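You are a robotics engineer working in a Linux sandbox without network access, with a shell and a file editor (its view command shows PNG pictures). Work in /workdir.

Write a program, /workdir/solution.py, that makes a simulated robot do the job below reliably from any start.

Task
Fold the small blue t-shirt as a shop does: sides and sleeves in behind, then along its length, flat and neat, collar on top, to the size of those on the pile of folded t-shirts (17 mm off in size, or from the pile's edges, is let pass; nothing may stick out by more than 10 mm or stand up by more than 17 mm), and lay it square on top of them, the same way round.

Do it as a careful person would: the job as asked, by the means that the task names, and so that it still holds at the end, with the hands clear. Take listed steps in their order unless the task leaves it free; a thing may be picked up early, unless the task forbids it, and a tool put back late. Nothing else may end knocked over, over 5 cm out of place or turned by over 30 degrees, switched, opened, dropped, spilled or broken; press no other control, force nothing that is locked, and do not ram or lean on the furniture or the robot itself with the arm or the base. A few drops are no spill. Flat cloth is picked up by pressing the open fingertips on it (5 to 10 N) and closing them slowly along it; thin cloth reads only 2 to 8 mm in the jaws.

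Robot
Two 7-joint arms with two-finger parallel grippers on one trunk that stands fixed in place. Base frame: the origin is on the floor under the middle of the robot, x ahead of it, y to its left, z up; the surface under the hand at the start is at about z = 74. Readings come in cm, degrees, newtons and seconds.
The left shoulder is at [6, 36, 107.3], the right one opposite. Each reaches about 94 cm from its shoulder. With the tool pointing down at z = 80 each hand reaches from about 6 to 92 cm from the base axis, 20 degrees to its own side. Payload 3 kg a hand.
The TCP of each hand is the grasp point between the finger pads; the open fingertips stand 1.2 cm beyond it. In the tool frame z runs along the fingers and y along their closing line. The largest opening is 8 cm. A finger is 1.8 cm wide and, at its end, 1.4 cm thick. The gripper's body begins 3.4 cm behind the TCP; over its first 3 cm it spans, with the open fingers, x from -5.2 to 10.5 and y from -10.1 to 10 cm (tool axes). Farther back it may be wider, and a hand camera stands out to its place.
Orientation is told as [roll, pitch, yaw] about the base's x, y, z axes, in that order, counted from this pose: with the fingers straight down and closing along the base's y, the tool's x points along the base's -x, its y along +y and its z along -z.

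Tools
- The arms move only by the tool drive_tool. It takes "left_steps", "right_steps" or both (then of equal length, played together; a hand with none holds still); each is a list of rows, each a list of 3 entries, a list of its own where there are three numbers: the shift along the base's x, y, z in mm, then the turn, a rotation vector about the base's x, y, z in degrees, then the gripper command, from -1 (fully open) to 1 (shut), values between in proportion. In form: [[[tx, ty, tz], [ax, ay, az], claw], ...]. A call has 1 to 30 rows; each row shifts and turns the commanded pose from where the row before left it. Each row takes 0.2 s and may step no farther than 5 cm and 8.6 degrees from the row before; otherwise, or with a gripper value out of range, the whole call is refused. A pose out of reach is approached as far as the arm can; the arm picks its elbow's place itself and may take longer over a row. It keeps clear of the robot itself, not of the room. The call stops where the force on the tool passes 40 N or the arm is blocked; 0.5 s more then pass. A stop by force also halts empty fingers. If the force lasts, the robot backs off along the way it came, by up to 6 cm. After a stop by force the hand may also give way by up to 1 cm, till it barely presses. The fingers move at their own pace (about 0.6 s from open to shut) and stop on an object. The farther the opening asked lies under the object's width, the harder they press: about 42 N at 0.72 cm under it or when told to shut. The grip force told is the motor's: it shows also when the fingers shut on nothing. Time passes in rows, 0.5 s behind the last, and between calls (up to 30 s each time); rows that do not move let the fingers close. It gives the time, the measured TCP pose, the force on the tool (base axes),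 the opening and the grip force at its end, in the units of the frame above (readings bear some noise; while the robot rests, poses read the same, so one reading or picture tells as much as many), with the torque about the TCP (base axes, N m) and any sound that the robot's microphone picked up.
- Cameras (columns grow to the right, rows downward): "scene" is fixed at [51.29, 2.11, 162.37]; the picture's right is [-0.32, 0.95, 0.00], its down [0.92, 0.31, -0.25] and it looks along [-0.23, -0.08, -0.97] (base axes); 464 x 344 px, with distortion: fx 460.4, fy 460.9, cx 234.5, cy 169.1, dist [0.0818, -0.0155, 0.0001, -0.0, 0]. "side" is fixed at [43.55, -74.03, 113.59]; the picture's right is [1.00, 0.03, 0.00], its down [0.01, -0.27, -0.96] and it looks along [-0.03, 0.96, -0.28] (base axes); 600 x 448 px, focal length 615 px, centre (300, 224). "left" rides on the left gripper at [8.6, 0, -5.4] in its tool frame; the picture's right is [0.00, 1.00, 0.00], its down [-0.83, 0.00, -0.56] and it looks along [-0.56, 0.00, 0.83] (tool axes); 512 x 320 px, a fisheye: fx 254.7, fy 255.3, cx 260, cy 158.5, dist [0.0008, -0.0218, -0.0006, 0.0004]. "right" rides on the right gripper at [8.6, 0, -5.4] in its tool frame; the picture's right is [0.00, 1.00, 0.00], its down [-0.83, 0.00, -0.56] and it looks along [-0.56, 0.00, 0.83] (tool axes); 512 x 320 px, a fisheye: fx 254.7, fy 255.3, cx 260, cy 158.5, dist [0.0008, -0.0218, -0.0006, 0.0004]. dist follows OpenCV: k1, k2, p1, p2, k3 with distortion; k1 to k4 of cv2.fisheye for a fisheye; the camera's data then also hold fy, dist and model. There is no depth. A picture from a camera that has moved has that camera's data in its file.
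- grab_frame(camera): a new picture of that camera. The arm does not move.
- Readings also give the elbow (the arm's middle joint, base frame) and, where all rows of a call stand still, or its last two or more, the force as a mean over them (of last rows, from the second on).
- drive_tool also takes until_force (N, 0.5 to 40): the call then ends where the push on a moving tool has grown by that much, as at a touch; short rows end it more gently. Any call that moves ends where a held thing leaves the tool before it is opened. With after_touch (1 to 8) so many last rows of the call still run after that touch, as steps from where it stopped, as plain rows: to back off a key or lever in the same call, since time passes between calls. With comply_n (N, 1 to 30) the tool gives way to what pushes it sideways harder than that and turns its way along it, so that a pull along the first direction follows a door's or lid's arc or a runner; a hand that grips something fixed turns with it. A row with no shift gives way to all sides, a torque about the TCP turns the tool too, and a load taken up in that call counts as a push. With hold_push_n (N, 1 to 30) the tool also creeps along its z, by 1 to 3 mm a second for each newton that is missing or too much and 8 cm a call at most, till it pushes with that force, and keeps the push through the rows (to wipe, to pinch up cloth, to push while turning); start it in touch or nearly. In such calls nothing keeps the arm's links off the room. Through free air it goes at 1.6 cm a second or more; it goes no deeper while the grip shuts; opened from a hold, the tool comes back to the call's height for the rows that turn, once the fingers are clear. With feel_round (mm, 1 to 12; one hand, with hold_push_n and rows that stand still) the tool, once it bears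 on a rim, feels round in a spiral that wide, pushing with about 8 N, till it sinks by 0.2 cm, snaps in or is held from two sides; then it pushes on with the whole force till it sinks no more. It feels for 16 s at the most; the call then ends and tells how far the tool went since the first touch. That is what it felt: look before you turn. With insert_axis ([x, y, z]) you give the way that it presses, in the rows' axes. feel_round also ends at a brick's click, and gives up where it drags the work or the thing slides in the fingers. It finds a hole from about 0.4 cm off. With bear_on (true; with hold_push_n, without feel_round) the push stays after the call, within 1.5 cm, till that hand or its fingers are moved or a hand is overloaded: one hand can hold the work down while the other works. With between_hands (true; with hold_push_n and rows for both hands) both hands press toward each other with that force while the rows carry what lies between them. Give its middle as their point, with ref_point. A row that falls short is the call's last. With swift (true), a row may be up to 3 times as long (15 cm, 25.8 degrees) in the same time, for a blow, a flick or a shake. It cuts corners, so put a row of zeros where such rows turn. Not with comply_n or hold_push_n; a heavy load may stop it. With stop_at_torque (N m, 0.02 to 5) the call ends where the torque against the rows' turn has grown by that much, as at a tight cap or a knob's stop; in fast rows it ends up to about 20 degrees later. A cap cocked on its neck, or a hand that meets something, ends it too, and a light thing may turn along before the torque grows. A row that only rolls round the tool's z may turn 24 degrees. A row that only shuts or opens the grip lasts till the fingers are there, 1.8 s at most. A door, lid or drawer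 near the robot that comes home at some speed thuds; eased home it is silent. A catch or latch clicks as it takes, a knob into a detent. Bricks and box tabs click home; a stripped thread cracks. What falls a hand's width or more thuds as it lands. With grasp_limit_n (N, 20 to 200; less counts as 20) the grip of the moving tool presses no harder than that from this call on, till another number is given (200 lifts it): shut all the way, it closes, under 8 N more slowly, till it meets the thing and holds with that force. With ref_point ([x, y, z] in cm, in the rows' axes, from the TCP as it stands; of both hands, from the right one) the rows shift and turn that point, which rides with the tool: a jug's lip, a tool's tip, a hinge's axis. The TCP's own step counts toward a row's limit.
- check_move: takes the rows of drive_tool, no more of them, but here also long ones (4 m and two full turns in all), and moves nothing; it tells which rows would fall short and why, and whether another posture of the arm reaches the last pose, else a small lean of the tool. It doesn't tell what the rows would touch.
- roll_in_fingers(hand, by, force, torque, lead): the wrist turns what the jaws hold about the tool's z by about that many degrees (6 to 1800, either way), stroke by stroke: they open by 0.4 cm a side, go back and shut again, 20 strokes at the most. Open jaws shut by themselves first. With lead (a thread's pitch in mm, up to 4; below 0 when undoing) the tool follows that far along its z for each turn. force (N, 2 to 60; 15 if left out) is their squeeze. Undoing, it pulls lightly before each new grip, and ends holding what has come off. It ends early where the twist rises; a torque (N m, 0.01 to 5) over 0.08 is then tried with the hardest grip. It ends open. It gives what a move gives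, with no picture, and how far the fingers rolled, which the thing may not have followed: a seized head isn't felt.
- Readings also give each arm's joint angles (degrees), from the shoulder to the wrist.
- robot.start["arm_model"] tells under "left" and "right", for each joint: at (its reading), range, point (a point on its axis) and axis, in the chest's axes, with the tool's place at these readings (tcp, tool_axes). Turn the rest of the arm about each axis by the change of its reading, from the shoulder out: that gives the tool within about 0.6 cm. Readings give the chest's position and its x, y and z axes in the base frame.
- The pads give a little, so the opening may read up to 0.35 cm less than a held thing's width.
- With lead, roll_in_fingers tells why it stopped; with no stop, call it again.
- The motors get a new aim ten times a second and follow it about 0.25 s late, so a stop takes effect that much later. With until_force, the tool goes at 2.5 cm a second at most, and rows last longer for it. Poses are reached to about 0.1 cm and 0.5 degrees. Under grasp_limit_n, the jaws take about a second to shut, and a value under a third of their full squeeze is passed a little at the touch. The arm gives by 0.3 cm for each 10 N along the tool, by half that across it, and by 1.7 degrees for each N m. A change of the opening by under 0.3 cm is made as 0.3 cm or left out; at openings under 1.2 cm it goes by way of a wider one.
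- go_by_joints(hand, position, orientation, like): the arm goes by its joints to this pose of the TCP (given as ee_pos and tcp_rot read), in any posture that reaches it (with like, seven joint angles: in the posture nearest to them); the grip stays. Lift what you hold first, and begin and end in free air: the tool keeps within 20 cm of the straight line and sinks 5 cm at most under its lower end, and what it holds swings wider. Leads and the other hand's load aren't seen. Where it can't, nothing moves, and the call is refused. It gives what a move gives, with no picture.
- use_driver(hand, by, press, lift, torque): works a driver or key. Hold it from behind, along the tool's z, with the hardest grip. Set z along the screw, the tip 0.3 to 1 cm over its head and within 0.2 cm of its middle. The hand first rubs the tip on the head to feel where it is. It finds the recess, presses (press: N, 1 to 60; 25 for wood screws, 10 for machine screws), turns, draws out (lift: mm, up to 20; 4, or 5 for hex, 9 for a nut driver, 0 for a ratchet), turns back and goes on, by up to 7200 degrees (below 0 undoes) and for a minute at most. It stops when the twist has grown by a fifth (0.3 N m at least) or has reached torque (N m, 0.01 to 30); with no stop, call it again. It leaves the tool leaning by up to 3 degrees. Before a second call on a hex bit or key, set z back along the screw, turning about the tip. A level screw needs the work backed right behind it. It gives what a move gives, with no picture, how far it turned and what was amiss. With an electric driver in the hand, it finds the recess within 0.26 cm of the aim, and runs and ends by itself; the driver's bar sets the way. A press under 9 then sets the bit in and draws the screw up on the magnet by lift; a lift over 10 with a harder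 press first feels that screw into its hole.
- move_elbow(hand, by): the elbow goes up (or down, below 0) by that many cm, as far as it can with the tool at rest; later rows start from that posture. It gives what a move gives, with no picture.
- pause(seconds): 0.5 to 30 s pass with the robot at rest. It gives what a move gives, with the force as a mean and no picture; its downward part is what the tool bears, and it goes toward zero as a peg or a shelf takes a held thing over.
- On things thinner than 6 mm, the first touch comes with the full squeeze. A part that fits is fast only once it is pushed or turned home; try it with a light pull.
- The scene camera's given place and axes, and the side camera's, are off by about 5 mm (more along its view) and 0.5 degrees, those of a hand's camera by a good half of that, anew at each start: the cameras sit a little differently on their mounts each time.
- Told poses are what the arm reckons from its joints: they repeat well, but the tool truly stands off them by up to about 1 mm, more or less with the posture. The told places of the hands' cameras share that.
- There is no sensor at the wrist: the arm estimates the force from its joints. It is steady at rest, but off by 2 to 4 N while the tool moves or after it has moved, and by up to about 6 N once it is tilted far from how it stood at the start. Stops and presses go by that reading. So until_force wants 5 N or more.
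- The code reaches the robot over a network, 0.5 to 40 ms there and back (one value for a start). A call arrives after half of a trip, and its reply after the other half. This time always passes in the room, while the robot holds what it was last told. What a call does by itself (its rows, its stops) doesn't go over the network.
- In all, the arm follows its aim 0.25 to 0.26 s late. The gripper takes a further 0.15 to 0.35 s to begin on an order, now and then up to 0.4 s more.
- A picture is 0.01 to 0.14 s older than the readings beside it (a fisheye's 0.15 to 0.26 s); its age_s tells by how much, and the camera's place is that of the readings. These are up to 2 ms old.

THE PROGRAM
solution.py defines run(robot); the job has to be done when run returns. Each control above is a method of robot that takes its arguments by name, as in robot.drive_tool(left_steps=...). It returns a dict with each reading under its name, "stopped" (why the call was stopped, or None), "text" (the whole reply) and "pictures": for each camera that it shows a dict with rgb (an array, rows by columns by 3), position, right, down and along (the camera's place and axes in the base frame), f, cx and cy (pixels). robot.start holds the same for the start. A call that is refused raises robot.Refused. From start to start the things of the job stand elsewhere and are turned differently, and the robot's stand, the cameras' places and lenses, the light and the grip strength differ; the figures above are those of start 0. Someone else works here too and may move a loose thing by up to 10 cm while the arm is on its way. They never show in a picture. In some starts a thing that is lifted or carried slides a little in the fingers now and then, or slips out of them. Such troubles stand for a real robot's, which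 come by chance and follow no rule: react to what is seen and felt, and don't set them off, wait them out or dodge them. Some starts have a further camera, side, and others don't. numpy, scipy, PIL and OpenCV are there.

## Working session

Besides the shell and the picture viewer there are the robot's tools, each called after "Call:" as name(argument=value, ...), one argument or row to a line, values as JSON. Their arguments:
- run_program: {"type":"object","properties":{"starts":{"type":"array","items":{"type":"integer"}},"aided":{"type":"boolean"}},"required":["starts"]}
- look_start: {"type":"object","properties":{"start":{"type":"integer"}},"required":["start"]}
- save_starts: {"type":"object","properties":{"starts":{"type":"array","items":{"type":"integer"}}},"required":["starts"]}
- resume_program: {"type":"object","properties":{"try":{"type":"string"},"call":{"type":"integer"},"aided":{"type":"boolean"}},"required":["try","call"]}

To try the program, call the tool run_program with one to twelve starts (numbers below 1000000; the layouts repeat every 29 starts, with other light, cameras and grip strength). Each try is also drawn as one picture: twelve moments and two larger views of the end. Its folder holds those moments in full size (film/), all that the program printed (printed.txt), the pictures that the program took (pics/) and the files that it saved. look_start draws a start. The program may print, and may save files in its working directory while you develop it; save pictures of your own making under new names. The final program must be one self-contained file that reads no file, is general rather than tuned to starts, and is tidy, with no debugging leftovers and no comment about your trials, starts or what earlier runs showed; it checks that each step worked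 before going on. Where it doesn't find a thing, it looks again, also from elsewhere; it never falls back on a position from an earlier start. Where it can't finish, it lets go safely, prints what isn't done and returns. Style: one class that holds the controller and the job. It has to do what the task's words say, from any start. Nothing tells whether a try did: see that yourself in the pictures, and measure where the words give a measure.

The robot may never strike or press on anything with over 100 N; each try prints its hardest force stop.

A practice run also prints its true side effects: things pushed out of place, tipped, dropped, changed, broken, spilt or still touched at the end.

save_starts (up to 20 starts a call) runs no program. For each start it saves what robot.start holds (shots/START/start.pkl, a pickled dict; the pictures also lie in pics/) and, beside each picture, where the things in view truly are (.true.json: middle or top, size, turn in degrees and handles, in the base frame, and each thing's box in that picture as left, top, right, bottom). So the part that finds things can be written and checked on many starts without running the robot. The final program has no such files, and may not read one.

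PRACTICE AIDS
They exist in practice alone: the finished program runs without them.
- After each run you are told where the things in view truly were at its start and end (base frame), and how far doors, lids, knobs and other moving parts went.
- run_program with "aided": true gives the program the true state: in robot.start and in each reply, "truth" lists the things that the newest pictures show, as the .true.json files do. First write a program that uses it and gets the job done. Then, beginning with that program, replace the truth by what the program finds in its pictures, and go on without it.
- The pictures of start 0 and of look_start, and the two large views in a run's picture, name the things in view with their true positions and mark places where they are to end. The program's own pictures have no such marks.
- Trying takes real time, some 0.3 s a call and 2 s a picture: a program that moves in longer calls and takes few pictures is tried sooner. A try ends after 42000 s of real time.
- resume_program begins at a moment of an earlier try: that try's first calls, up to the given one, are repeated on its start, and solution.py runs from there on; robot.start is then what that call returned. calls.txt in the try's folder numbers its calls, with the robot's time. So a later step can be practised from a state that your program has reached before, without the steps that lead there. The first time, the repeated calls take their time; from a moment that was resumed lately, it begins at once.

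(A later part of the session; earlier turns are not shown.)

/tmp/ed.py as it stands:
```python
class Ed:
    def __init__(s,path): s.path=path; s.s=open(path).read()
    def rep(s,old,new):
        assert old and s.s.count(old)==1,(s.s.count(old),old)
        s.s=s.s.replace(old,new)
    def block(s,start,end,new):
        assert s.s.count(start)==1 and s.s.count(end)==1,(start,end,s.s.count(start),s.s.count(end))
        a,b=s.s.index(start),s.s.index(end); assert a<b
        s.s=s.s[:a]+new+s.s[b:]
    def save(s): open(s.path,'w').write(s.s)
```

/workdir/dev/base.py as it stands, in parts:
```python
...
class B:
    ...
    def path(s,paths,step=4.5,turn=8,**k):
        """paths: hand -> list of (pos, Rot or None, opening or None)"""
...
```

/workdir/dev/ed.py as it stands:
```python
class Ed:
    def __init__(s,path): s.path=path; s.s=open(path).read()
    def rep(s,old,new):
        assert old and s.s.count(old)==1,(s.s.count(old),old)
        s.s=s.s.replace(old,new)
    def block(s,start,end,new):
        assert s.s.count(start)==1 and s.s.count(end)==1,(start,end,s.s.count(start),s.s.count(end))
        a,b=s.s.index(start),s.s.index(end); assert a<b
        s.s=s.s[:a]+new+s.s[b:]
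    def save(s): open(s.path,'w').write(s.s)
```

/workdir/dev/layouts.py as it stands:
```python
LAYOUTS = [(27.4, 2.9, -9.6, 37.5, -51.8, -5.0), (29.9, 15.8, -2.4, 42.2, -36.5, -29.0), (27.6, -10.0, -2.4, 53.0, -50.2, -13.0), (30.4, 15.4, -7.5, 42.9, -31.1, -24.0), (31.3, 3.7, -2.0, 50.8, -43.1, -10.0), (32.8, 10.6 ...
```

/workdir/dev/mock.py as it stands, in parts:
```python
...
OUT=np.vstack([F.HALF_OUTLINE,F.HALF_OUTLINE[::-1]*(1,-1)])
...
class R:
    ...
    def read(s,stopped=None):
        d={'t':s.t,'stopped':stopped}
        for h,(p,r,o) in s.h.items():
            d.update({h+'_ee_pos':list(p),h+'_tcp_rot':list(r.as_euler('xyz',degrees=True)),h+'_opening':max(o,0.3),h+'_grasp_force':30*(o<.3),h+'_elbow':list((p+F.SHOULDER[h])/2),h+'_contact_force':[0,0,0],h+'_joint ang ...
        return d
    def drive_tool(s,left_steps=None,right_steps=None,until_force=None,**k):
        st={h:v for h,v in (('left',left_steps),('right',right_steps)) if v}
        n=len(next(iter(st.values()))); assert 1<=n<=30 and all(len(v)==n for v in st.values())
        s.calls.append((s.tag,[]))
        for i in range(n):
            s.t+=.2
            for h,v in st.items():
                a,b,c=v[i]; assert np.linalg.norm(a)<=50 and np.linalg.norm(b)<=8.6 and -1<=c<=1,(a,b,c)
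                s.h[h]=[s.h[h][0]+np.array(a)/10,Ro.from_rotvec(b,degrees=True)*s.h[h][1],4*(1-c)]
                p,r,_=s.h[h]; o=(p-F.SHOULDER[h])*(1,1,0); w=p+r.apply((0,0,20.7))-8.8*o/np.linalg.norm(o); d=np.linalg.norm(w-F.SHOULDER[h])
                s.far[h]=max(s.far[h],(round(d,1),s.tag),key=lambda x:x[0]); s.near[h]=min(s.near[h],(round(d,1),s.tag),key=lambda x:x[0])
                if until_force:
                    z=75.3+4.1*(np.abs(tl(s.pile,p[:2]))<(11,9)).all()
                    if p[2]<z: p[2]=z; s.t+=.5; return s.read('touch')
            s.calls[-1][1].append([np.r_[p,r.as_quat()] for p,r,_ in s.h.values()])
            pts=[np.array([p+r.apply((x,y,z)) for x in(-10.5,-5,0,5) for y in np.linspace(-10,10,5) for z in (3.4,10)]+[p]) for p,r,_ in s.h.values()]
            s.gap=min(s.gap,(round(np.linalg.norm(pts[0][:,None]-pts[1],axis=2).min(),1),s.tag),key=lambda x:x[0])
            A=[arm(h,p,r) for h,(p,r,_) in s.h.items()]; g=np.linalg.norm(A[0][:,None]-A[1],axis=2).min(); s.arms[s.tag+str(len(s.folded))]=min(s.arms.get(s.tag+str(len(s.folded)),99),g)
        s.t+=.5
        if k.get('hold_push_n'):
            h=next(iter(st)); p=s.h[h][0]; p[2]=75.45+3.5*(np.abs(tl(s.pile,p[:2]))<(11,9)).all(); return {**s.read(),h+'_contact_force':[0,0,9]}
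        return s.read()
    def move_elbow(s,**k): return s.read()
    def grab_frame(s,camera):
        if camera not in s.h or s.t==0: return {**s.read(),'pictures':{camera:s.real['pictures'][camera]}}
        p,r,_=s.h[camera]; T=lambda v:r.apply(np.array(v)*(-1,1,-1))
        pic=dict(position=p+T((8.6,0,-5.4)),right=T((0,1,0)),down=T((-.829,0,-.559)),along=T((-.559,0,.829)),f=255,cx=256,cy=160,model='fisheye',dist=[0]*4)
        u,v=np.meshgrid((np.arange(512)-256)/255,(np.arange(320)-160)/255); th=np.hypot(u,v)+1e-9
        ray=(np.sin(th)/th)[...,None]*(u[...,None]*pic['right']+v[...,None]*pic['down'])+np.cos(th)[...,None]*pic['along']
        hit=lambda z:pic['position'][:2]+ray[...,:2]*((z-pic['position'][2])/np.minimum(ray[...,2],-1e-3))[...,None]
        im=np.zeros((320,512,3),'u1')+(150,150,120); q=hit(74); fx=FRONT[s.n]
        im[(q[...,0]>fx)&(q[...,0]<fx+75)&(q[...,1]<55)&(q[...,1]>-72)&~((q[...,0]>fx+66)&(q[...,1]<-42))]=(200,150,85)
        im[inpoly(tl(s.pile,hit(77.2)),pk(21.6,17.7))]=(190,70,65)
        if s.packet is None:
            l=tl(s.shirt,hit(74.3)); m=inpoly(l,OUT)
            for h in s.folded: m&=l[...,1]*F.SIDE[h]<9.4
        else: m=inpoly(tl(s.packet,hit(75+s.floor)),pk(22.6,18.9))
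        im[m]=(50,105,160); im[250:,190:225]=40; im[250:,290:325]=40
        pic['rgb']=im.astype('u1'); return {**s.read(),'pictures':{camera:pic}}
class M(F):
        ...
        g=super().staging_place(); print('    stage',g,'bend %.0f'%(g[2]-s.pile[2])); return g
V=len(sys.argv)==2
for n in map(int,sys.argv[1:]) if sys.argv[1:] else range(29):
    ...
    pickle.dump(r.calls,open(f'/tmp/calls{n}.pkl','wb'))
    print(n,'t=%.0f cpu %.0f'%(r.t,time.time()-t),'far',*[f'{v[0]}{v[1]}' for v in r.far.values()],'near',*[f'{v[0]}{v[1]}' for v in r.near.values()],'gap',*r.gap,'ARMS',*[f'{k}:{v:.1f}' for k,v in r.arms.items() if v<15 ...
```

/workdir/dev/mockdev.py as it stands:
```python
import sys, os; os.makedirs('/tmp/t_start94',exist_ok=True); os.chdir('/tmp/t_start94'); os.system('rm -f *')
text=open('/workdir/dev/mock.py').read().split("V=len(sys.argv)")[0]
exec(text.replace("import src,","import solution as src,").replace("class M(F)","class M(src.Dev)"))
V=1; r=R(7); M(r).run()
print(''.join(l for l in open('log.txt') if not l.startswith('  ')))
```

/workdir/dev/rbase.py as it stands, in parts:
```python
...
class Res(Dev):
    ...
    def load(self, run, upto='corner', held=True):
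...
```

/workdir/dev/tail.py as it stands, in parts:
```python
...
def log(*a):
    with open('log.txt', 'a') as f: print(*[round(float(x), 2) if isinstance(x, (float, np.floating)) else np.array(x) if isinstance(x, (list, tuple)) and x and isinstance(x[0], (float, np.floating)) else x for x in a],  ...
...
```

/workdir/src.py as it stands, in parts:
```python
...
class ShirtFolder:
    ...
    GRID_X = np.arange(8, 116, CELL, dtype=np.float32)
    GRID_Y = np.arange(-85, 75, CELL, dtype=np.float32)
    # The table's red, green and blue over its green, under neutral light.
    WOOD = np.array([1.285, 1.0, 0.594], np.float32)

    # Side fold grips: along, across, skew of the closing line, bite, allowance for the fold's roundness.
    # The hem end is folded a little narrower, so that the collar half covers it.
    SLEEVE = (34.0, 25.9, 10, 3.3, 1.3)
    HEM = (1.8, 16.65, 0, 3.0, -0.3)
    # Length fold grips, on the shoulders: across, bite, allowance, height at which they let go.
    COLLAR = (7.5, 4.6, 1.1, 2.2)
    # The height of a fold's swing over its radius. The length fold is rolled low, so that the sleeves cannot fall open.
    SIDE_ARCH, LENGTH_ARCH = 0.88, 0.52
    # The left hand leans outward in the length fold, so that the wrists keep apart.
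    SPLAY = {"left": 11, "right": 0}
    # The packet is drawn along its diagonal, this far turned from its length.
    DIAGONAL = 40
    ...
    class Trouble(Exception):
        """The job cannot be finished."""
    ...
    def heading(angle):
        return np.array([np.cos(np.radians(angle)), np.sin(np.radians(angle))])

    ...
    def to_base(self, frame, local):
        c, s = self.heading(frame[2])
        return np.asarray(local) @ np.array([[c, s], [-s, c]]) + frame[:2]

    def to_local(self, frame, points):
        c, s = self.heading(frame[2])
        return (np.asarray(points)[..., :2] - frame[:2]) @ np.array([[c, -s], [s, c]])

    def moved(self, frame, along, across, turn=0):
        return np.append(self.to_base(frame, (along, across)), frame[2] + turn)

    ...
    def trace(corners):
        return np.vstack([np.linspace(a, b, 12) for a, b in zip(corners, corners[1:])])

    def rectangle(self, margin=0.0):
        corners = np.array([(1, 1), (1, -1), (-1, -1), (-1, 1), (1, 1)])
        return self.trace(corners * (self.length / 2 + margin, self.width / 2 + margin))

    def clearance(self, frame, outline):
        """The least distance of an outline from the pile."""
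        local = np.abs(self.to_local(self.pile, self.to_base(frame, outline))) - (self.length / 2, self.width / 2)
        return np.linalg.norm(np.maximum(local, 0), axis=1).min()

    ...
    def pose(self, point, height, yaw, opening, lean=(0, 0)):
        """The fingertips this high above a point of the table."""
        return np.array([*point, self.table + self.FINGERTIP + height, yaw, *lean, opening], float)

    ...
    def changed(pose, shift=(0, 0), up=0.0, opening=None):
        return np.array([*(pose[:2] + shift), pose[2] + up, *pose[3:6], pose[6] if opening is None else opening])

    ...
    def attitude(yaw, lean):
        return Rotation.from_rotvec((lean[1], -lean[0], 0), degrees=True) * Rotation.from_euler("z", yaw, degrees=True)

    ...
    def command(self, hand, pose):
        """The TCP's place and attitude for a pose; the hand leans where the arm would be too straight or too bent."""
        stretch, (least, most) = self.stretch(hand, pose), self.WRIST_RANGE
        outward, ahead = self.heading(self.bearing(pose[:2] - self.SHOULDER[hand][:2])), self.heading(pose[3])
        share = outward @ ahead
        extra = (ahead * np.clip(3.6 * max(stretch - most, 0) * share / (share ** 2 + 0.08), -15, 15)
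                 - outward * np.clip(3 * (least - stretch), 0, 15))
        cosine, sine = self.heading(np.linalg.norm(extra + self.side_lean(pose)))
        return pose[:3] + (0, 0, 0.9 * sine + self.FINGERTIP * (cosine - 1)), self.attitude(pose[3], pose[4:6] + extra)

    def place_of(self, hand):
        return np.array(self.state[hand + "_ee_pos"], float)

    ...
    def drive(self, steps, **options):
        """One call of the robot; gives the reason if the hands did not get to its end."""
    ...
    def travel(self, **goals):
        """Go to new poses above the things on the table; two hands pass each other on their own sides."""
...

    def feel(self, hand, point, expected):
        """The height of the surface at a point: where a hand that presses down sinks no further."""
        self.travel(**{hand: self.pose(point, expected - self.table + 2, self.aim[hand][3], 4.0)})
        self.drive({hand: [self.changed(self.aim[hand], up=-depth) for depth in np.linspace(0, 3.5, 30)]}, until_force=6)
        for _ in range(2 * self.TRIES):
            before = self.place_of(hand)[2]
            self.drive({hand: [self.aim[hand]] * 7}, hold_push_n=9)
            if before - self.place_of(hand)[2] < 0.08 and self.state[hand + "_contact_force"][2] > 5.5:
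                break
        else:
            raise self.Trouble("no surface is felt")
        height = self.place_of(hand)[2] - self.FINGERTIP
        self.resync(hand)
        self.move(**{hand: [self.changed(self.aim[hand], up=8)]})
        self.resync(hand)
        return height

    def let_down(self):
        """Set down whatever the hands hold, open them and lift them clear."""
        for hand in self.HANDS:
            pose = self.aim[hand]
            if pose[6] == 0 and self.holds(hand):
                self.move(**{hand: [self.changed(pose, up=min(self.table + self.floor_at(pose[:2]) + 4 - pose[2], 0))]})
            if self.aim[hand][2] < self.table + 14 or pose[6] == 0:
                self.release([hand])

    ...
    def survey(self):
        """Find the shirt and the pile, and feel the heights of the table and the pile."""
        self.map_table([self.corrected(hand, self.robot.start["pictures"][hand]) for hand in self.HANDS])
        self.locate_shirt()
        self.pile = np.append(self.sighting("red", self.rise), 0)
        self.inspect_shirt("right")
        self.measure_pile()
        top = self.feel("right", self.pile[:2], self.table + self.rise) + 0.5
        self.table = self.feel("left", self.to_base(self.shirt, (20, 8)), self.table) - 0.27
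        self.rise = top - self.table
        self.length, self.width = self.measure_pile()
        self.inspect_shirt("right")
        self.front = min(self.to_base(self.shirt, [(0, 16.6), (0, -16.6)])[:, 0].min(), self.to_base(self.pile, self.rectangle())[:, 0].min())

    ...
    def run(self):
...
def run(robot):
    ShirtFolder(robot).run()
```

View /tmp/m.png

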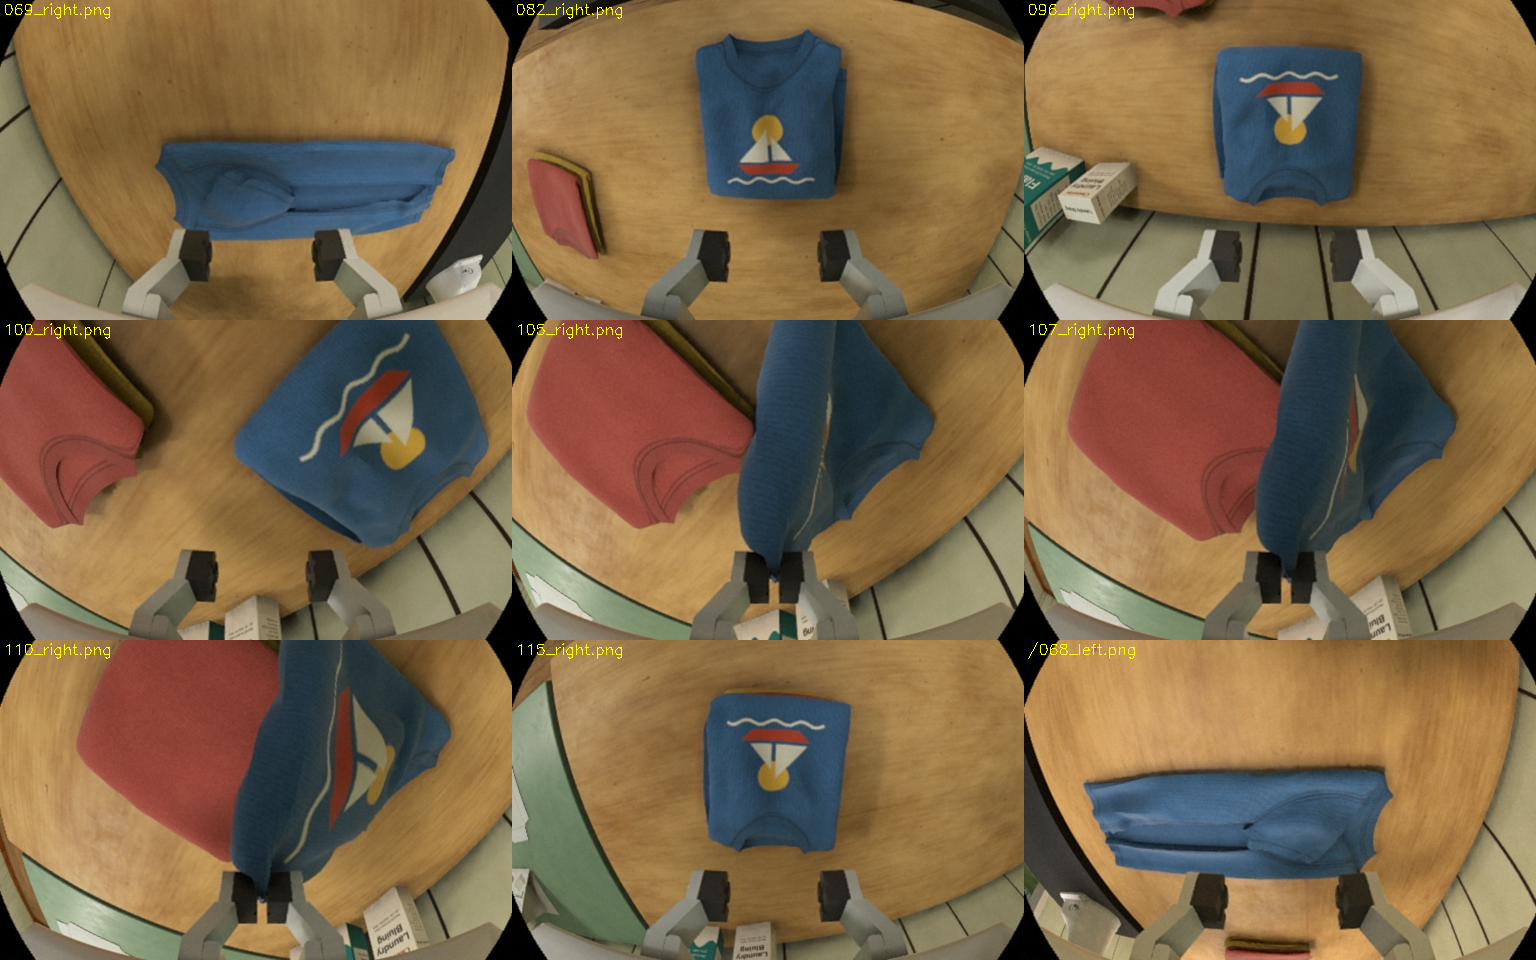

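```bash
cd /workdir; python - <<'EOF'
import sys; sys.path.insert(0,'dev')
from ed import Ed
e=Ed('src.py')
e.rep("HEM = (1.8, 16.65, 0, 3.0, -0.3)","HEM = (1.8, 16.65, 0, 3.0, -0.6)")
e.block('''    def feel(self''','''    def let_down(self''','''    def feel(self, hand, point, expected):
        """The height of the surface at a point: where the fingertips touch twice running."""
        self.travel(**{hand: self.pose(point, expected - self.table + 2, self.aim[hand][3], 4.0)})
        for _ in range(self.TRIES):
            before = self.place_of(hand)[2]
            touched = self.drive({hand: [self.changed(self.aim[hand], up=-0.115 * row) for row in range(30)]}, until_force=6)
            if touched and before - self.place_of(hand)[2] < 0.3:
                height = self.place_of(hand)[2] - self.FINGERTIP
                self.move(**{hand: [self.changed(self.aim[hand], up=8)]})
                return height
        raise self.Trouble("no surface is felt")

''')
e.rep("self.table + self.rise) + 0.5","self.table + self.rise) + 0.15")
e.rep("self.table) - 0.27","self.table) - 0.34")
e.rep('''        return pose[:3] + (0, 0, 0.9 * sine + self.FINGERTIP * (cosine - 1)), self.attitude(pose[3], pose[4:6] + extra)
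''','''        shift = np.append(-self.FINGERTIP * np.radians(extra), 0.9 * sine + self.FINGERTIP * (cosine - 1))
        return pose[:3] + shift, self.attitude(pose[3], pose[4:6] + extra)
''')
e.save()
EOF
cat > dev/var.py <<'EOF'
VARIANTS={349:dict(SLIP=('side0',1,'left')),350:dict(SLIP=('side1',2,'left')),351:dict(SLIP=('length',1,'left')),352:dict(SLIP=('length',2,'right')),
 353:dict(SLIP=('drag',1,'right')),354:dict(SLIP=('drag',3,'right')),356:dict(SLIP=('drag',4,'right')),
 357:dict(FAKE={'side0':('shirt',(-5,6,6))}),358:dict(FAKE={'length':('shirt',(4,-8,-5))}),
 359:dict(FAKE={'lay':('pile',(5,-7,0)),'stage':('pile',(-3,6,0))}),360:dict(FAKE={'corner':('packet',(-4,6,0))}),
 361:dict(FAKE={'side1':('shirt',(6,6,0)),'slide':('packet',(5,6,0))})}
Base=Dev
class Dev(Base):
    SLIP=None; FAKE={}; phase=None; count=0
    def fake(self,key):
        if key in self.FAKE:
            name,d=self.FAKE.pop(key); setattr(self,name,getattr(self,name)+d); log('FAKE',key,name,d)
    def move(self,**paths):
        super().move(**paths)
        if self.phase and self.SLIP:
            self.count+=1
            if (self.phase,self.count)==self.SLIP[:2]:
                h=self.SLIP[2]; self.SLIP=None; log('SLIP',self.phase,h); p=self.aim[h]
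                self.drive({h:[self.changed(p,opening=2.5)]*3+[p]*3})
    def turn_over(self,axis,*a):
        self.phase,self.count='side%d'%len(self.folded) if axis else 'length',0
        try: super().turn_over(axis,*a)
        finally: self.phase=None
    def draw_onto_pile(self):
        self.phase,self.count='drag',0
        try: super().draw_onto_pile()
        finally: self.phase=None
    def grasp(self,sight,hands,height):
        if len(hands)==2: self.fake('side%d'%len(self.folded) if len(self.folded)<2 else 'length')
        super().grasp(sight,hands,height)
    def lay_on_pile(self): self.fake('lay'); super().lay_on_pile()
    def staging_place(self): self.fake('stage'); return super().staging_place()
    def slide_packet(self,goal): self.fake('slide'); super().slide_packet(goal)
    def take_corner(self): self.fake('corner'); super().take_corner()
EOF
cat src.py dev/tail.py dev/var.py > solution.py; python dev/mockdev.py 2>&1 | grep -E "feel|lies|Error|shirt lies" | cut -c1-200; python dev/mock.py 1 3 12 19 27 | cut -c1-200
```

```text
The shirt lies on the pile, folded to 22.6 by 18.9 cm; the pile measures 22.9 by 18.9 cm.
feel right 78.2
feel left 74.1
lies_on_pile True
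    better 0 [30.1 15.7 -2.4] 2.3 -> [28.6 12.7 -2.4] 0.0
    better 2 [28.7 12.7 -2.5] 4.6 -> [31.7  8.2 -2.5] 0.0
    stage [ 73.1 -28.2 -14. ] bend 15
The shirt lies on the pile, folded to 22.6 by 18.9 cm; the pile measures 22.8 by 18.9 cm.
1 t=140 cpu 4 far 64.2pinch 69.0letgo2 near 23.9letgo2 19.4letgo1 gap 5.2 letgo2 ARMS
    better 2 [30.5 15.4 -7.7] 3.8 -> [ 33.8  13.9 -11.7] 0.0
    stage [ 73.  -20.1  -9. ] bend 15
The shirt lies on the pile, folded to 22.6 by 18.9 cm; the pile measures 22.9 by 18.9 cm.
3 t=130 cpu 4 far 67.4pinch 69.1letgo2 near 24.0after 20.2letgo1 gap 5.5 letgo2 ARMS
    better 2 [26.   7.9 12. ] 6.8 -> [27.5  1.9 12. ] 0.0
    stage [ 68.4 -10.5  26. ] bend 15
The shirt lies on the pile, folded to 22.6 by 18.8 cm; the pile measures 22.9 by 18.9 cm.
12 t=127 cpu 4 far 55.6pinch 69.0letgo2 near 23.9letgo2 28.1letgo2 gap 3.3 slide ARMS
    stage [ 82.5 -12.9  21. ] bend 15
The shirt lies on the pile, folded to 22.6 by 18.8 cm; the pile measures 22.9 by 18.9 cm.
19 t=121 cpu 4 far 69.3pinch 71.7pinch near 26.9letgo2 32.5after gap 5.8 turn0 ARMS letgo21:13.4 letgo22:14.1
    better 0 [36.2 14.1  3.2] 7.3 -> [38.1 -2.5 11.2] 0.0
    better 2 [38.2 -2.5 11. ] 5.5 -> [36.4 -5.4  7. ] 1.6
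    stage [ 83.6 -11.6  17.1] bend 15
The shirt lies on the pile, folded to 22.6 by 18.9 cm; the pile measures 22.9 by 18.9 cm.
27 t=137 cpu 5 far 68.7letgo2 70.7pinch near 28.9slide 28.6letgo2 gap 5.8 turn0 ARMS slide0:14.3 pinch0:14.9 turn10:11.6 letgo21:10.4
```

```bash
cd /workdir; cat dev/walls.py | head -30; cat dev/wallgap.py; python - <<'EOF'
import sys; sys.path[:0]=['/workdir','/workdir/dev']
import src, numpy as np
exec(open('dev/layouts.py').read())
FRONT=[20,20,20,20,25,30,20,30,30,20,20,20,20,20,25,25,20,20,30,35,20,25,25,20,20,20,25,30,20]
F=src.ShirtFolder; f=F.__new__(F); f.length,f.width=22.9,18.9
np.set_printoptions(precision=1,suppress=True,linewidth=200)
O=f.trace(np.vstack([F.HALF_OUTLINE,F.HALF_OUTLINE[::-1]*(1,-1)]))
for n,L in enumerate(LAYOUTS):
    S,P=np.array(L[:3]),np.array(L[3:]); f.pile=P; o=f.to_base(S,O); p=f.to_base(P,f.rectangle()); c=f.to_base(S,(23.2,0))
    print(n,'mid',c,'%.0f'%S[2],'pile',P,'rel',P[:2]-c,'gap %.1f'%f.clearance(S,O),'front',FRONT[n],'marg %.1f %.1f'%(o[:,0].min()-FRONT[n],p[:,0].min()-FRONT[n]),'ymax %.0f'%o[:,1].max())
EOF
```

```text
import sys; sys.path[:0]=['/workdir']
import src,pickle,numpy as np
class R: pass
for n in range(29):
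    r=R(); r.start=pickle.load(open(f'shots/{n}/start.pkl','rb')); f=src.ShirtFolder(r)
    f.map_table([f.corrected(h,r.start['pictures'][h]) for h in f.HANDS]); c=f.cells(f.bare)
    print(n,'%.0f %.0f'%(c[:,1].max(),c[:,1].min()),end=' | ')
import pickle,numpy as np
from scipy.spatial.transform import Rotation as Ro
W=[55,70,50,70,60,65,65,70,60,55,65,65,70,70,55,55,50,55,60,65,55,60,60,55,65,55,55,70,60]
for n in range(29):
    best={}
    for tag,rows in pickle.load(open(f'/tmp/calls{n}.pkl','rb')):
        for l,r in rows:
            R=Ro.from_quat(l[3:]); y=max((l[:3]+R.apply((x,y,z)))[1] for x in(-10.5,5.2) for y in (-10,10) for z in (3.4,10))
            best[tag]=max(best.get(tag,(0,0)),(round(y,1),round(l[1],1)))
    k=max(best,key=best.get); print(n,W[n],'gap %.1f'%(W[n]-best[k][0]),k,*best[k],end=' | ')
0 mid [50.3 -1. ] -10 pile [ 37.5 -51.8  -5. ] rel [-12.8 -50.8] gap 16.4 front 20 marg 4.6 5.3 ymax 23
1 mid [53.1 14.8] -2 pile [ 42.2 -36.5 -29. ] rel [-10.9 -51.3] gap 21.5 front 20 marg 9.2 7.6 ymax 40
2 mid [ 50.8 -11. ] -2 pile [ 53.  -50.2 -13. ] rel [  2.2 -39.2] gap 4.6 front 20 marg 6.9 19.7 ymax 15
3 mid [53.4 12.4] -8 pile [ 42.9 -31.1 -24. ] rel [-10.5 -43.5] gap 12.6 front 20 marg 8.2 8.6 ymax 37
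4 mid [54.5  2.9] -2 pile [ 50.8 -43.1 -10. ] rel [ -3.7 -46. ] gap 12.2 front 25 marg 5.7 12.9 ymax 29
5 mid [56.  11.7] 3 pile [ 51.  -31.2  18. ] rel [ -5.  -42.9] gap 8.5 front 30 marg 2.0 7.2 ymax 38
6 mid [52.9  6.8] -14 pile [ 53.9 -33.4  28. ] rel [  1.  -40.2] gap 0.1 front 20 marg 6.3 19.4 ymax 29
7 mid [60.2 17.3] 12 pile [ 59.4 -35.4 -31. ] rel [ -0.8 -52.7] gap 20.1 front 30 marg 4.1 14.7 ymax 45
8 mid [57.6 -1.9] -2 pile [ 54.1 -39.   26. ] rel [ -3.5 -37.1] gap 1.7 front 30 marg 3.9 9.7 ymax 24
9 mid [48.6 -5.7] 7 pile [ 44.1 -41.2  -5. ] rel [ -4.5 -35.5] gap 4.8 front 20 marg 3.5 11.9 ymax 21
10 mid [52.3  9.3] 2 pile [ 40.  -41.6  -1. ] rel [-12.3 -50.9] gap 19.9 front 20 marg 8.6 8.4 ymax 36
11 mid [52.1 11.2] -16 pile [ 49.8 -40.1 -21. ] rel [ -2.3 -51.3] gap 14.2 front 20 marg 5.2 15.7 ymax 34
12 mid [48.6 12.8] 12 pile [ 50.1 -36.8  11. ] rel [  1.5 -49.6] gap 15.6 front 20 marg 2.4 17.1 ymax 40
13 mid [50.3 17.1] -8 pile [ 38.6 -29.9  11. ] rel [-11.7 -47. ] gap 12.2 front 20 marg 5.0 5.6 ymax 41
14 mid [55.9 -5.6] -1 pile [ 46.3 -40.3 -11. ] rel [ -9.6 -34.7] gap 4.7 front 25 marg 7.3 8.3 ymax 20
15 mid [57.   0.8] 6 pile [ 44.4 -49.2  28. ] rel [-12.6 -50. ] gap 18.6 front 25 marg 7.0 4.9 ymax 28
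16 mid [49.4 -6.3] -8 pile [ 48.4 -56.6  -1. ] rel [ -1.  -50.3] gap 13.7 front 20 marg 4.1 16.8 ymax 18
17 mid [49.4 -4.7] 2 pile [ 45.8 -50.6 -23. ] rel [ -3.6 -45.9] gap 15.0 front 20 marg 5.6 11.6 ymax 22
18 mid [57.2  8.4] 0 pile [ 59.5 -39.7 -14. ] rel [  2.3 -48.1] gap 14.1 front 30 marg 3.9 16.1 ymax 35
19 mid [60.5  5.3] -1 pile [ 62.  -37.5   6. ] rel [  1.5 -42.8] gap 6.1 front 35 marg 2.0 14.6 ymax 31
20 mid [47.4  1.3] 0 pile [ 39.1 -43.6  -7. ] rel [ -8.3 -44.9] gap 12.7 front 20 marg 4.1 6.6 ymax 27
21 mid [55.4  4.4] -13 pile [ 55.3 -45.4  12. ] rel [ -0.1 -49.8] gap 11.2 front 25 marg 4.0 17.1 ymax 27
22 mid [56.1  3.1] -4 pile [ 48.  -40.6  16. ] rel [ -8.1 -43.7] gap 8.9 front 25 marg 6.9 9.4 ymax 28
23 mid [46.4 -6.3] 2 pile [ 52.7 -48.4  15. ] rel [  6.3 -42.1] gap 5.1 front 20 marg 2.6 19.2 ymax 20
24 mid [43.3  6.8] 0 pile [ 51.4 -38.6  34. ] rel [  8.1 -45.4] gap 5.4 front 20 marg 0.0 16.6 ymax 33
25 mid [53.3 -0.5] -21 pile [ 51.5 -50.7   6. ] rel [ -1.8 -50.2] gap 12.3 front 20 marg 5.7 19.1 ymax 23
26 mid [58.6  1. ] -1 pile [ 57.  -43.8  -2. ] rel [ -1.6 -44.8] gap 9.5 front 25 marg 10.2 20.2 ymax 27
27 mid [59.2 15.5] 3 pile [ 61.4 -34.7   2. ] rel [  2.2 -50.2] gap 14.9 front 30 marg 5.1 19.6 ymax 42
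28 mid [46.9 -0.9] 7 pile [ 45.5 -37.   -1. ] rel [ -1.4 -36.1] gap 3.5 front 20 marg 2.0 13.9 ymax 26
```

```bash
cd /workdir; cat > dev/mockrand.py <<'EOF'
# dry run on random layouts drawn like the 29 known ones: python dev/mockrand.py first last
import sys,io,contextlib
text=open('/workdir/dev/mock.py').read().split("V=len(sys.argv)")[0]
text=text.replace("q[...,1]<55","q[...,1]<s.wall").replace("fx=FRONT[s.n]","fx=s.front").replace("or s.t==0: return",": return").replace("z=75.3+4.1*","z=75.54+3.7*")
exec(text); V=0
f=F.__new__(F); f.length,f.width=22.9,18.9; O=f.trace(OUT)
def layout(seed):
    g=np.random.default_rng(seed)
    while True:
        c=np.array([g.uniform(43,61),g.uniform(-11,18),np.clip(g.normal(-1,10),-21,21)]); S=f.moved(c,-23.2,0)
        f.pile=P=np.array([c[0]+g.uniform(-13,8),c[1]+g.uniform(-53,-35),g.uniform(-34,34)]); o=f.to_base(S,O); p=f.to_base(P,f.rectangle())
        x=min(o[:,0].min(),p[:,0].min())
        if f.clearance(S,O)>0.1 and x>20 and -57<P[1]<-29 and 37<P[0]<63: return S,P,max(20,5*((x-2)//5)),max(50,5*np.ceil((o[:,1].max()+25)/5))
for seed in (range(int(sys.argv[1]),int(sys.argv[2])) if sys.argv[1]!='-' else map(int,sys.argv[2:])):
    r=R(seed%29)
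    if seed<29: r.front,r.wall=FRONT[seed],[55,70,50,70,60,65,65,70,60,55,65,65,70,70,55,55,50,55,60,65,55,60,60,55,65,55,55,70,60][seed]
    else: r.shirt,r.pile,r.front,r.wall=layout(seed)
    S0=r.shirt.copy(); r.start['pictures']={h:r.grab_frame(h)['pictures'][h] for h in F.HANDS}; buf=io.StringIO()
    with contextlib.redirect_stdout(buf):
        try: M(r).run()
        except Exception as e: print(traceback.format_exc(limit=-3))
    out=buf.getvalue(); pickle.dump(r.calls,open(f'/tmp/calls{seed}.pkl','wb'))
    ymax=max((l[:3]+Ro.from_quat(l[3:]).apply([(x,y,z) for x in(-10.5,5.2) for y in(-10,10) for z in(3.4,10)]))[:,1].max() for _,rows in r.calls for l,_ in rows)
    print(seed,S0,r.pile,'OK' if 'lies on the pile' in out and 'again' not in out else 'BAD '+out.replace('\n',' / ')[-300:],*[l.strip()[-7:] for l in out.split('\n') if 'stage' in l],
          'far',*[f'{v[0]}{v[1]}' for v in r.far.values() if v[0]>70.5],'near',*[f'{v[0]}{v[1]}' for v in r.near.values() if v[0]<21],*(['GAP',*r.gap] if r.gap[0]<4 else []),*(['WALL %.1f'%(r.wall-ymax)] if r.wall-ymax<4 else []),'ARMS',*[f'{k}:{v:.1f}' for k,v in r.arms.items() if v<13],flush=True)
    if sys.argv[1]=='-': print(out)
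EOF
(OMP_NUM_THREADS=1 python dev/mockrand.py 100 160 > /tmp/r1.txt 2>&1 &) ; OMP_NUM_THREADS=1 python dev/mockrand.py 160 220 > /tmp/r2.txt 2>&1; sleep 10; cat /tmp/r1.txt /tmp/r2.txt | grep -v "OK bend 15 far near ARMS$" | cut -c1-330; cat /tmp/r1.txt /tmp/r2.txt | wc -l
```

```text
102 [22.9  2.5  8.6] [ 39.1 -34.7  -2.5] OK bend 15 far near 20.1letgo1 ARMS
103 [25.5 -6.7  5.5] [ 53.7 -42.1 -27. ] BAD     better 2 [25.5 -6.6  5.5] 4.7 -> [28.5 -5.1  5.5] 0.0 / Not done: laying it square on the pile (there is no room beside the pile). /  far near ARMS
105 [36.5 -1.3 15. ] [ 51.9 -38.3  15.9] OK bend 15 far near ARMS turn10:11.4 letgo21:10.1
107 [31.5  3.4 -1.4] [ 57.1 -41.3 -28.8] BAD Not done: laying it square on the pile (there is no room beside the pile). /  far near ARMS
108 [36.5 -0.3 19.1] [ 52.8 -41.3 -28.8] OK bend 40 far near ARMS 0:12.4 turn10:10.2 letgo21:8.9
109 [31.8 -4.8 -0.3] [ 58.7 -40.7 -24.9] BAD     better 0 [31.8 -4.9 -0.3] 0.0 -> [31.8 -3.4 -0.3] 0.0 / Not done: laying it square on the pile (there is no room beside the pile). /  far near ARMS
110 [37.  -0.7 11.4] [ 57.3 -44.8  25.6] OK bend 15 far near ARMS turn10:12.0 letgo21:10.8
111 [22.6 -6.2  0.3] [ 46.6 -45.3 -26.6] OK bend 45 far near ARMS
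115 [32.7  9.8 -8.3] [ 59.9 -46.5 -26. ] BAD Not done: laying it square on the pile (there is no room beside the pile). /  far near ARMS
116 [23.2 10.9  8.7] [ 53.1 -29.4   6.7] OK bend 15 far near GAP 2.9 slide ARMS
117 [ 36.3  -0.6 -14.5] [ 53.3 -50.2 -13.4] OK bend 15 far near WALL -1.5 ARMS turn11:11.4 letgo22:10.2
119 [37.3 14.  -9.3] [ 50.2 -29.1 -32.4] OK bend 15 far near ARMS letgo22:11.9
123 [34.9 -8.4  9. ] [ 58.1 -41.1 -18.2] OK bend 15 far near WALL -0.2 ARMS
124 [ 34.5  16.7 -12.1] [ 59.8 -29.4  29.8] OK bend 15 far near ARMS turn10:12.4 letgo21:11.1
126 [25.1  1.6  3.8] [ 54.2 -35.7 -18.6] BAD     better 2 [25.1  1.5  3.9] 2.4 -> [28.1  1.5  3.9] 0.0 / Not done: laying it square on the pile (there is no room beside the pile). /  far near ARMS
127 [36.9  0.8  1.6] [ 53.7 -41.   -5.4] OK bend 15 far 70.7pinch near ARMS
129 [26.8 -2.5 -4.3] [ 55.7 -43.2  19.9] OK bend 15 far near WALL -0.4 ARMS
133 [ 37.9   8.7 -12. ] [ 59.7 -38.4 -17.8] OK bend 15 far near ARMS turn11:12.9 letgo22:11.1
135 [29.7 -1.7 -2.7] [ 60.6 -51.8 -21.5] BAD Not done: laying it square on the pile (there is no room beside the pile). /  far near ARMS
136 [ 32.3   0.  -14.7] [ 61.7 -56.8  16.2] OK bend 15 far near ARMS letgo22:12.6
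138 [ 32.2  -0.3 -14.4] [ 55.5 -52.6 -16.1] OK bend 55 far near ARMS letgo22:12.7
139 [27.3  7.2 -3.7] [ 39.1 -30.1 -28.1] OK bend 15 far near 16.6letgo1 ARMS
141 [26.9  0.1 -6.2] [ 53.2 -42.2  -6.6] OK bend 25 far near ARMS
144 [34.1 -8.  -3.2] [ 46.2 -56.9 -29.1] OK bend 25 far near ARMS
145 [24.7 12.6 -3. ] [ 54.  -36.6  -5.1] OK bend 35 far near ARMS
146 [34.3  1.9 -4.7] [ 51.5 -36.7 -23.2] OK bend 15 far near WALL 3.5 ARMS
147 [25.2  7.7 -9. ] [ 51.3 -34.7 -32.5] BAD     better 0 [25.2  7.7 -9. ] 0.0 -> [25.   6.1 -5. ] 0.0 /     better 2 [25.  6. -5.] 5.1 -> [28.   4.5 -5. ] 0.0 / Not done: laying it square on the pile (there is no room beside the pile). /  far near ARMS
148 [32.8 -3.4 21. ] [ 55.6 -41.1  30.2] OK bend 15 far near ARMS turn10:12.9 letgo21:11.2
152 [24.   0.1 -8.8] [ 45.2 -46.7  19.7] OK bend 15 far near WALL -0.2 ARMS
153 [26.9  8.8 -7.2] [ 37.1 -29.6 -18.1] OK bend 15 far near 15.2letgo1 ARMS
158 [34.6  6.8 12.8] [ 46.5 -39.8  -5.8] OK bend 15 far near ARMS turn10:12.8 letgo21:11.6
164 [25.9  1.2  2.9] [ 54.4 -43.8  -9.3] OK bend 50 far near ARMS
165 [28.1  5.9 -0.3] [ 58.1 -31.8 -26. ] BAD     better 0 [28.2  5.8 -0.3] 0.0 -> [28.2  7.3 -0.3] 0.0 / Not done: laying it square on the pile (there is no room beside the pile). /  far near ARMS
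168 [24.7 -8.1 -4.5] [ 51.8 -52.  -10.3] OK bend 35 far near ARMS
169 [29.2  5.1 14.9] [ 53.4 -38.3 -20.1] BAD     better 2 [29.1  5.2 14.9] 3.5 -> [27.6  2.2 14.9] 0.0 / Not done: laying it square on the pile (there is no room beside the pile). /  far near ARMS
172 [27.5  2.9  5.8] [ 55.4 -47.4  -7.3] OK bend 55 far near ARMS
176 [34.8 -2.2 -8.8] [ 59.4 -52.1   9.9] OK bend 15 far near ARMS letgo22:12.8
177 [ 29.1   3.1 -12.5] [ 50.1 -40.1 -22.6] OK bend 20 far near ARMS
178 [ 35.1  16.7 -15.6] [ 49.6 -29.1  28.6] OK bend 15 far near ARMS after1:12.8
179 [25.7 16.4 -4.8] [ 55.8 -30.7 -33.6] BAD     better 0 [25.7 16.3 -4.7] 2.8 -> [27.1 13.3 -0.7] 0.0 /     better 2 [27.1 13.1 -0.6] 6.7 -> [30.1  5.6  3.4] 0.0 / Not done: laying it square on the pile (there is no room beside the pile). /  far near ARMS
182 [30.3 -0.3 -8.5] [ 60.8 -55.2 -16.1] BAD Not done: laying it square on the pile (there is no room beside the pile). /  far near ARMS
183 [35.6  3.4 -9.5] [ 56.9 -36.9 -10.5] OK bend 15 far near ARMS letgo22:13.0
191 [37.6  8.   9.8] [ 55.9 -30.4  12.7] OK bend 15 far near ARMS slide0:12.6 turn10:10.1 letgo21:8.8
194 [35.4 15.2 -2.6] [ 55.7 -30.5  31. ] OK bend 15 far near ARMS turn10:12.3 letgo21:11.2
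198 [28.1 -4.8 -2.3] [ 57.9 -47.3 -13.2] OK bend 50 far near ARMS
201 [ 39.2  12.9 -21. ] [ 60.3 -36.1   1.3] OK bend 15 far near ARMS after1:9.5 pinch1:10.3 turn11:12.3 letgo22:10.1 after2:11.5
204 [31.   4.2 21. ] [ 44.4 -40.3 -20.3] OK bend 15 far near ARMS turn10:11.7 letgo21:10.6
205 [ 37.3 -11.5  17.9] [ 50.3 -49.8 -24.8] OK bend 15 far near ARMS 0:11.6 pinch0:12.4 letgo21:11.1 after1:12.8
206 [35.9 -4.9 12.8] [ 52.3 -36.7 -26.7] OK bend 15 far near ARMS letgo21:11.6
209 [20.7 -2.8  2. ] [ 40.2 -41.  -27.1] OK bend 15 far near 19.0letgo1 ARMS
212 [30.5 -6.9 11.1] [ 56.8 -52.3 -24.5] BAD Not done: laying it square on the pile (there is no room beside the pile). /  far near ARMS
214 [ 37.3 -13.5   7.6] [ 61.9 -49.2 -19.3] OK bend 55 far near ARMS
215 [36.2 -8.5 -2.9] [ 48.  -54.5   5.4] OK bend 15 far near WALL 2.5 ARMS
216 [36.8  5.6 11.5] [ 59.1 -30.8  31.9] OK bend 15 far near GAP 3.9 slide ARMS slide0:8.3 pinch0:9.0 turn10:9.2 letgo21:7.4 after1:10.3
219 [ 28.6  17.7 -10.3] [ 42.5 -36.9 -30.6] OK bend 15 far near 19.8letgo1 ARMS
120
```

```bash
cd /workdir
python - <<'EOF'
import sys; sys.path.insert(0,'dev')
from ed import Ed
e=Ed('dev/mockrand.py')
e.block("        c=np.array([g.uniform(43,61)","for seed in","""        front,wall=g.choice([20,25,30,35],p=[.55,.22,.18,.05]),g.choice([50,55,60,65,70],p=[.1,.3,.22,.2,.18])
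        c=np.array([front+g.uniform(23,34),wall-g.uniform(51.5,62),np.clip(g.normal(-1,9),-22,22)]); S=f.moved(c,-23.2,0)
        f.pile=P=np.array([front+g.uniform(17,34.5),wall-g.uniform(95,107),g.uniform(-35,35)]); o=f.to_base(S,O)
        if f.clearance(S,O)>0.1 and o[:,0].min()>front and c[0]<62 and P[1]<-28: return S,P,front,wall
""")
e.rep("print(seed,S0,r.pile,","print(seed,r.front,r.wall,S0,r.pile,")
e.rep("ymax=max((l[:3]","ymax,wtag=max(((l[:3]")
e.rep("[:,1].max() for _,rows in r.calls","[:,1].max(),t) for t,rows in r.calls")
e.rep("'WALL %.1f'%(r.wall-ymax)]","'WALL %.1f'%(r.wall-ymax)+wtag]")
e.save()
e=Ed('dev/mock.py')
e.rep("z=75.3+4.1*","z=75.54+3.7*")
e.rep("(q[...,1]>-72)&~((q[...,0]>fx+66)&(q[...,1]<-42))","(q[...,1]>getattr(s,'wall',57)-130)&~((q[...,0]>fx+66)&(q[...,1]<getattr(s,'wall',57)-102))")
e.save()
EOF
python - <<'EOF'
import json,glob,pickle,numpy as np
W=[55,70,50,70,60,65,65,70,60,55,65,65,70,70,55,55,50,55,60,65,55,60,60,55,65,55,55,70,60]
FRONT=[20,20,20,20,25,30,20,30,30,20,20,20,20,20,25,25,20,20,30,35,20,25,25,20,20,20,25,30,20]
for n in range(29):
    seen={}
    for f in glob.glob(f'/workdir/shots/{n}/**/*.true.json',recursive=True):
        j=json.load(open(f)); j=j if isinstance(j,list) else j.get('things',j)
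        for t in j:
            if 't-shirt' not in t['name']: seen[t['name']]=(round(t['centre'][0]-FRONT[n]),round(t['centre'][1]-W[n]),t.get('size'))
    if seen: print(n,seen)
EOF
```

```text
6 {'box of laundry bluing': (68, -111, [8.0, 4.0, 12.0])}
10 {'box of laundry bluing': (68, -111, [8.0, 4.0, 12.0])}
20 {'box of laundry bluing': (68, -111, [8.0, 4.0, 12.0])}
```

```bash
cd /workdir; sed -i "s/getattr(s,'wall',57)-102/getattr(s,'wall',57)-105/" dev/mock.py; python - <<'EOF'
import sys; sys.path[:0]=['/workdir','/workdir/dev']
import src, numpy as np
F=src.ShirtFolder; f=F.__new__(F); f.length,f.width=22.9,18.9
np.set_printoptions(precision=1,suppress=True,linewidth=200)
for h in (-35,-28,-20,-10,0):
    f.pile=np.array([0,0,h],float); out=[]
    axle=(f.TRAIL-10.5)*f.heading(40)
    for bend in (15,25,35,45,55,65,75,90):
        for distance in np.arange(20,45,.5):
            rear=f.moved(f.pile,*(axle+distance*f.heading(40+bend/2)),bend); frame=f.moved(rear,*-axle)
            if f.clearance(frame,f.rectangle())>3: break
        o=f.to_base(frame,f.rectangle()); g=f.to_local(f.moved(f.pile,-8,-7,40),f.to_base(frame,(-7.8,-6.7)))
        out.append('%d: %.1f (%.0f,%.0f)'%(bend,o[:,0].max(),*g))
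    print(h,' | '.join(out))
EOF
grep -h staging_place runs/029_*/log.txt runs/018_*/log.txt | head -30; python dev/drag.py runs/029_* | cut -c1-200 | grep -o -E "^029_start[0-9]+|bend [-0-9.]+|seen \[[^]]*\] [-0-9.]+" | paste - - -
```

```text
-35 15: 45.7 (33,-0) | 25: 43.5 (32,-1) | 35: 40.9 (32,-1) | 45: 41.3 (32,-1) | 55: 41.3 (33,-1) | 65: 41.0 (33,-1) | 75: 40.6 (35,-1) | 90: 38.5 (36,0)
-28 15: 44.1 (33,-0) | 25: 41.5 (32,-1) | 35: 40.8 (32,-1) | 45: 40.9 (32,-1) | 55: 40.5 (33,-1) | 65: 39.7 (33,-1) | 75: 38.9 (35,-1) | 90: 36.2 (36,0)
-20 15: 41.5 (33,-0) | 25: 40.1 (32,-1) | 35: 40.1 (32,-1) | 45: 39.6 (32,-1) | 55: 38.8 (33,-1) | 65: 37.6 (33,-1) | 75: 36.2 (35,-1) | 90: 33.0 (36,0)
-10 15: 38.8 (33,-0) | 25: 38.6 (32,-1) | 35: 38.0 (32,-1) | 45: 37.0 (32,-1) | 55: 35.7 (33,-1) | 65: 33.9 (33,-1) | 75: 32.0 (35,-1) | 90: 28.0 (36,0)
0 15: 36.6 (33,-0) | 25: 35.8 (32,-1) | 35: 34.7 (32,-1) | 45: 33.3 (32,-1) | 55: 31.4 (33,-1) | 65: 29.2 (33,-1) | 75: 26.7 (35,-1) | 90: 22.2 (36,0)
staging_place [ 83.11 -10.81  18.82]
staging_place [ 79.81 -32.77   3.5 ]
staging_place [ 87.77 -25.52   5.1 ]
staging_place [56.58 -3.4  27.08]
staging_place [ 81.77 -12.77  21.7 ]
staging_place [58.02 -6.56 49.58]
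staging_place [ 62.2  -31.15  10.69]
staging_place [ 67.58 -10.23  26.97]
staging_place [ 70.8  -33.65  15.69]
staging_place [ 87.02 -22.68   2.39]
staging_place [ 72.38 -17.97  28.85]
staging_place [ 71.27 -25.91  21.97]
staging_place [ 81.92 -13.79  24.87]
staging_place [ 85.92 -13.17   1.68]
staging_place [ 73.97 -23.46 -25.39]
staging_place [63.71 -3.67 47.18]
staging_place [ 88.32 -26.74   2.67]
staging_place [ 78.97 -28.48  -6.77]
staging_place [57.09 -4.08 30.02]
staging_place [ 77.73 -41.89 -24.03]
staging_place [61.33 -7.32 32.42]
staging_place [ 65.26 -33.91  -6.31]
staging_place [ 74.61 -30.26 -24.72]
029_start143	bend 16.3	seen [0.0 0.2] 2.0
029_start147	bend 16.6	seen [-0.1  0.9] 4.5
029_start152	bend 36.6	seen [ 0.5 -0.0] 0.4
029_start158	bend 15.4	seen [-0.3  0.2] 1.9
029_start164	bend 16.1	seen [0.2 0.2] -1.5
029_start169	bend 15.8	seen [ 0.8 -0.1] -0.2
029_start29	bend 15.1	seen [-0.4 -0.1] 1.3
029_start41	bend 15.9	seen [-0.0  0.2] -0.1
029_start45	bend 16.2	seen [ 0.1 -0.2] 0.2
029_start47	bend 16.1	seen [0.2 0.1] 1.7
029_start50	bend 16.9	seen [ 0.1 -0.3] 1.3
029_start54	bend 15.5	seen [-0.2 -0.3] 0.3
```

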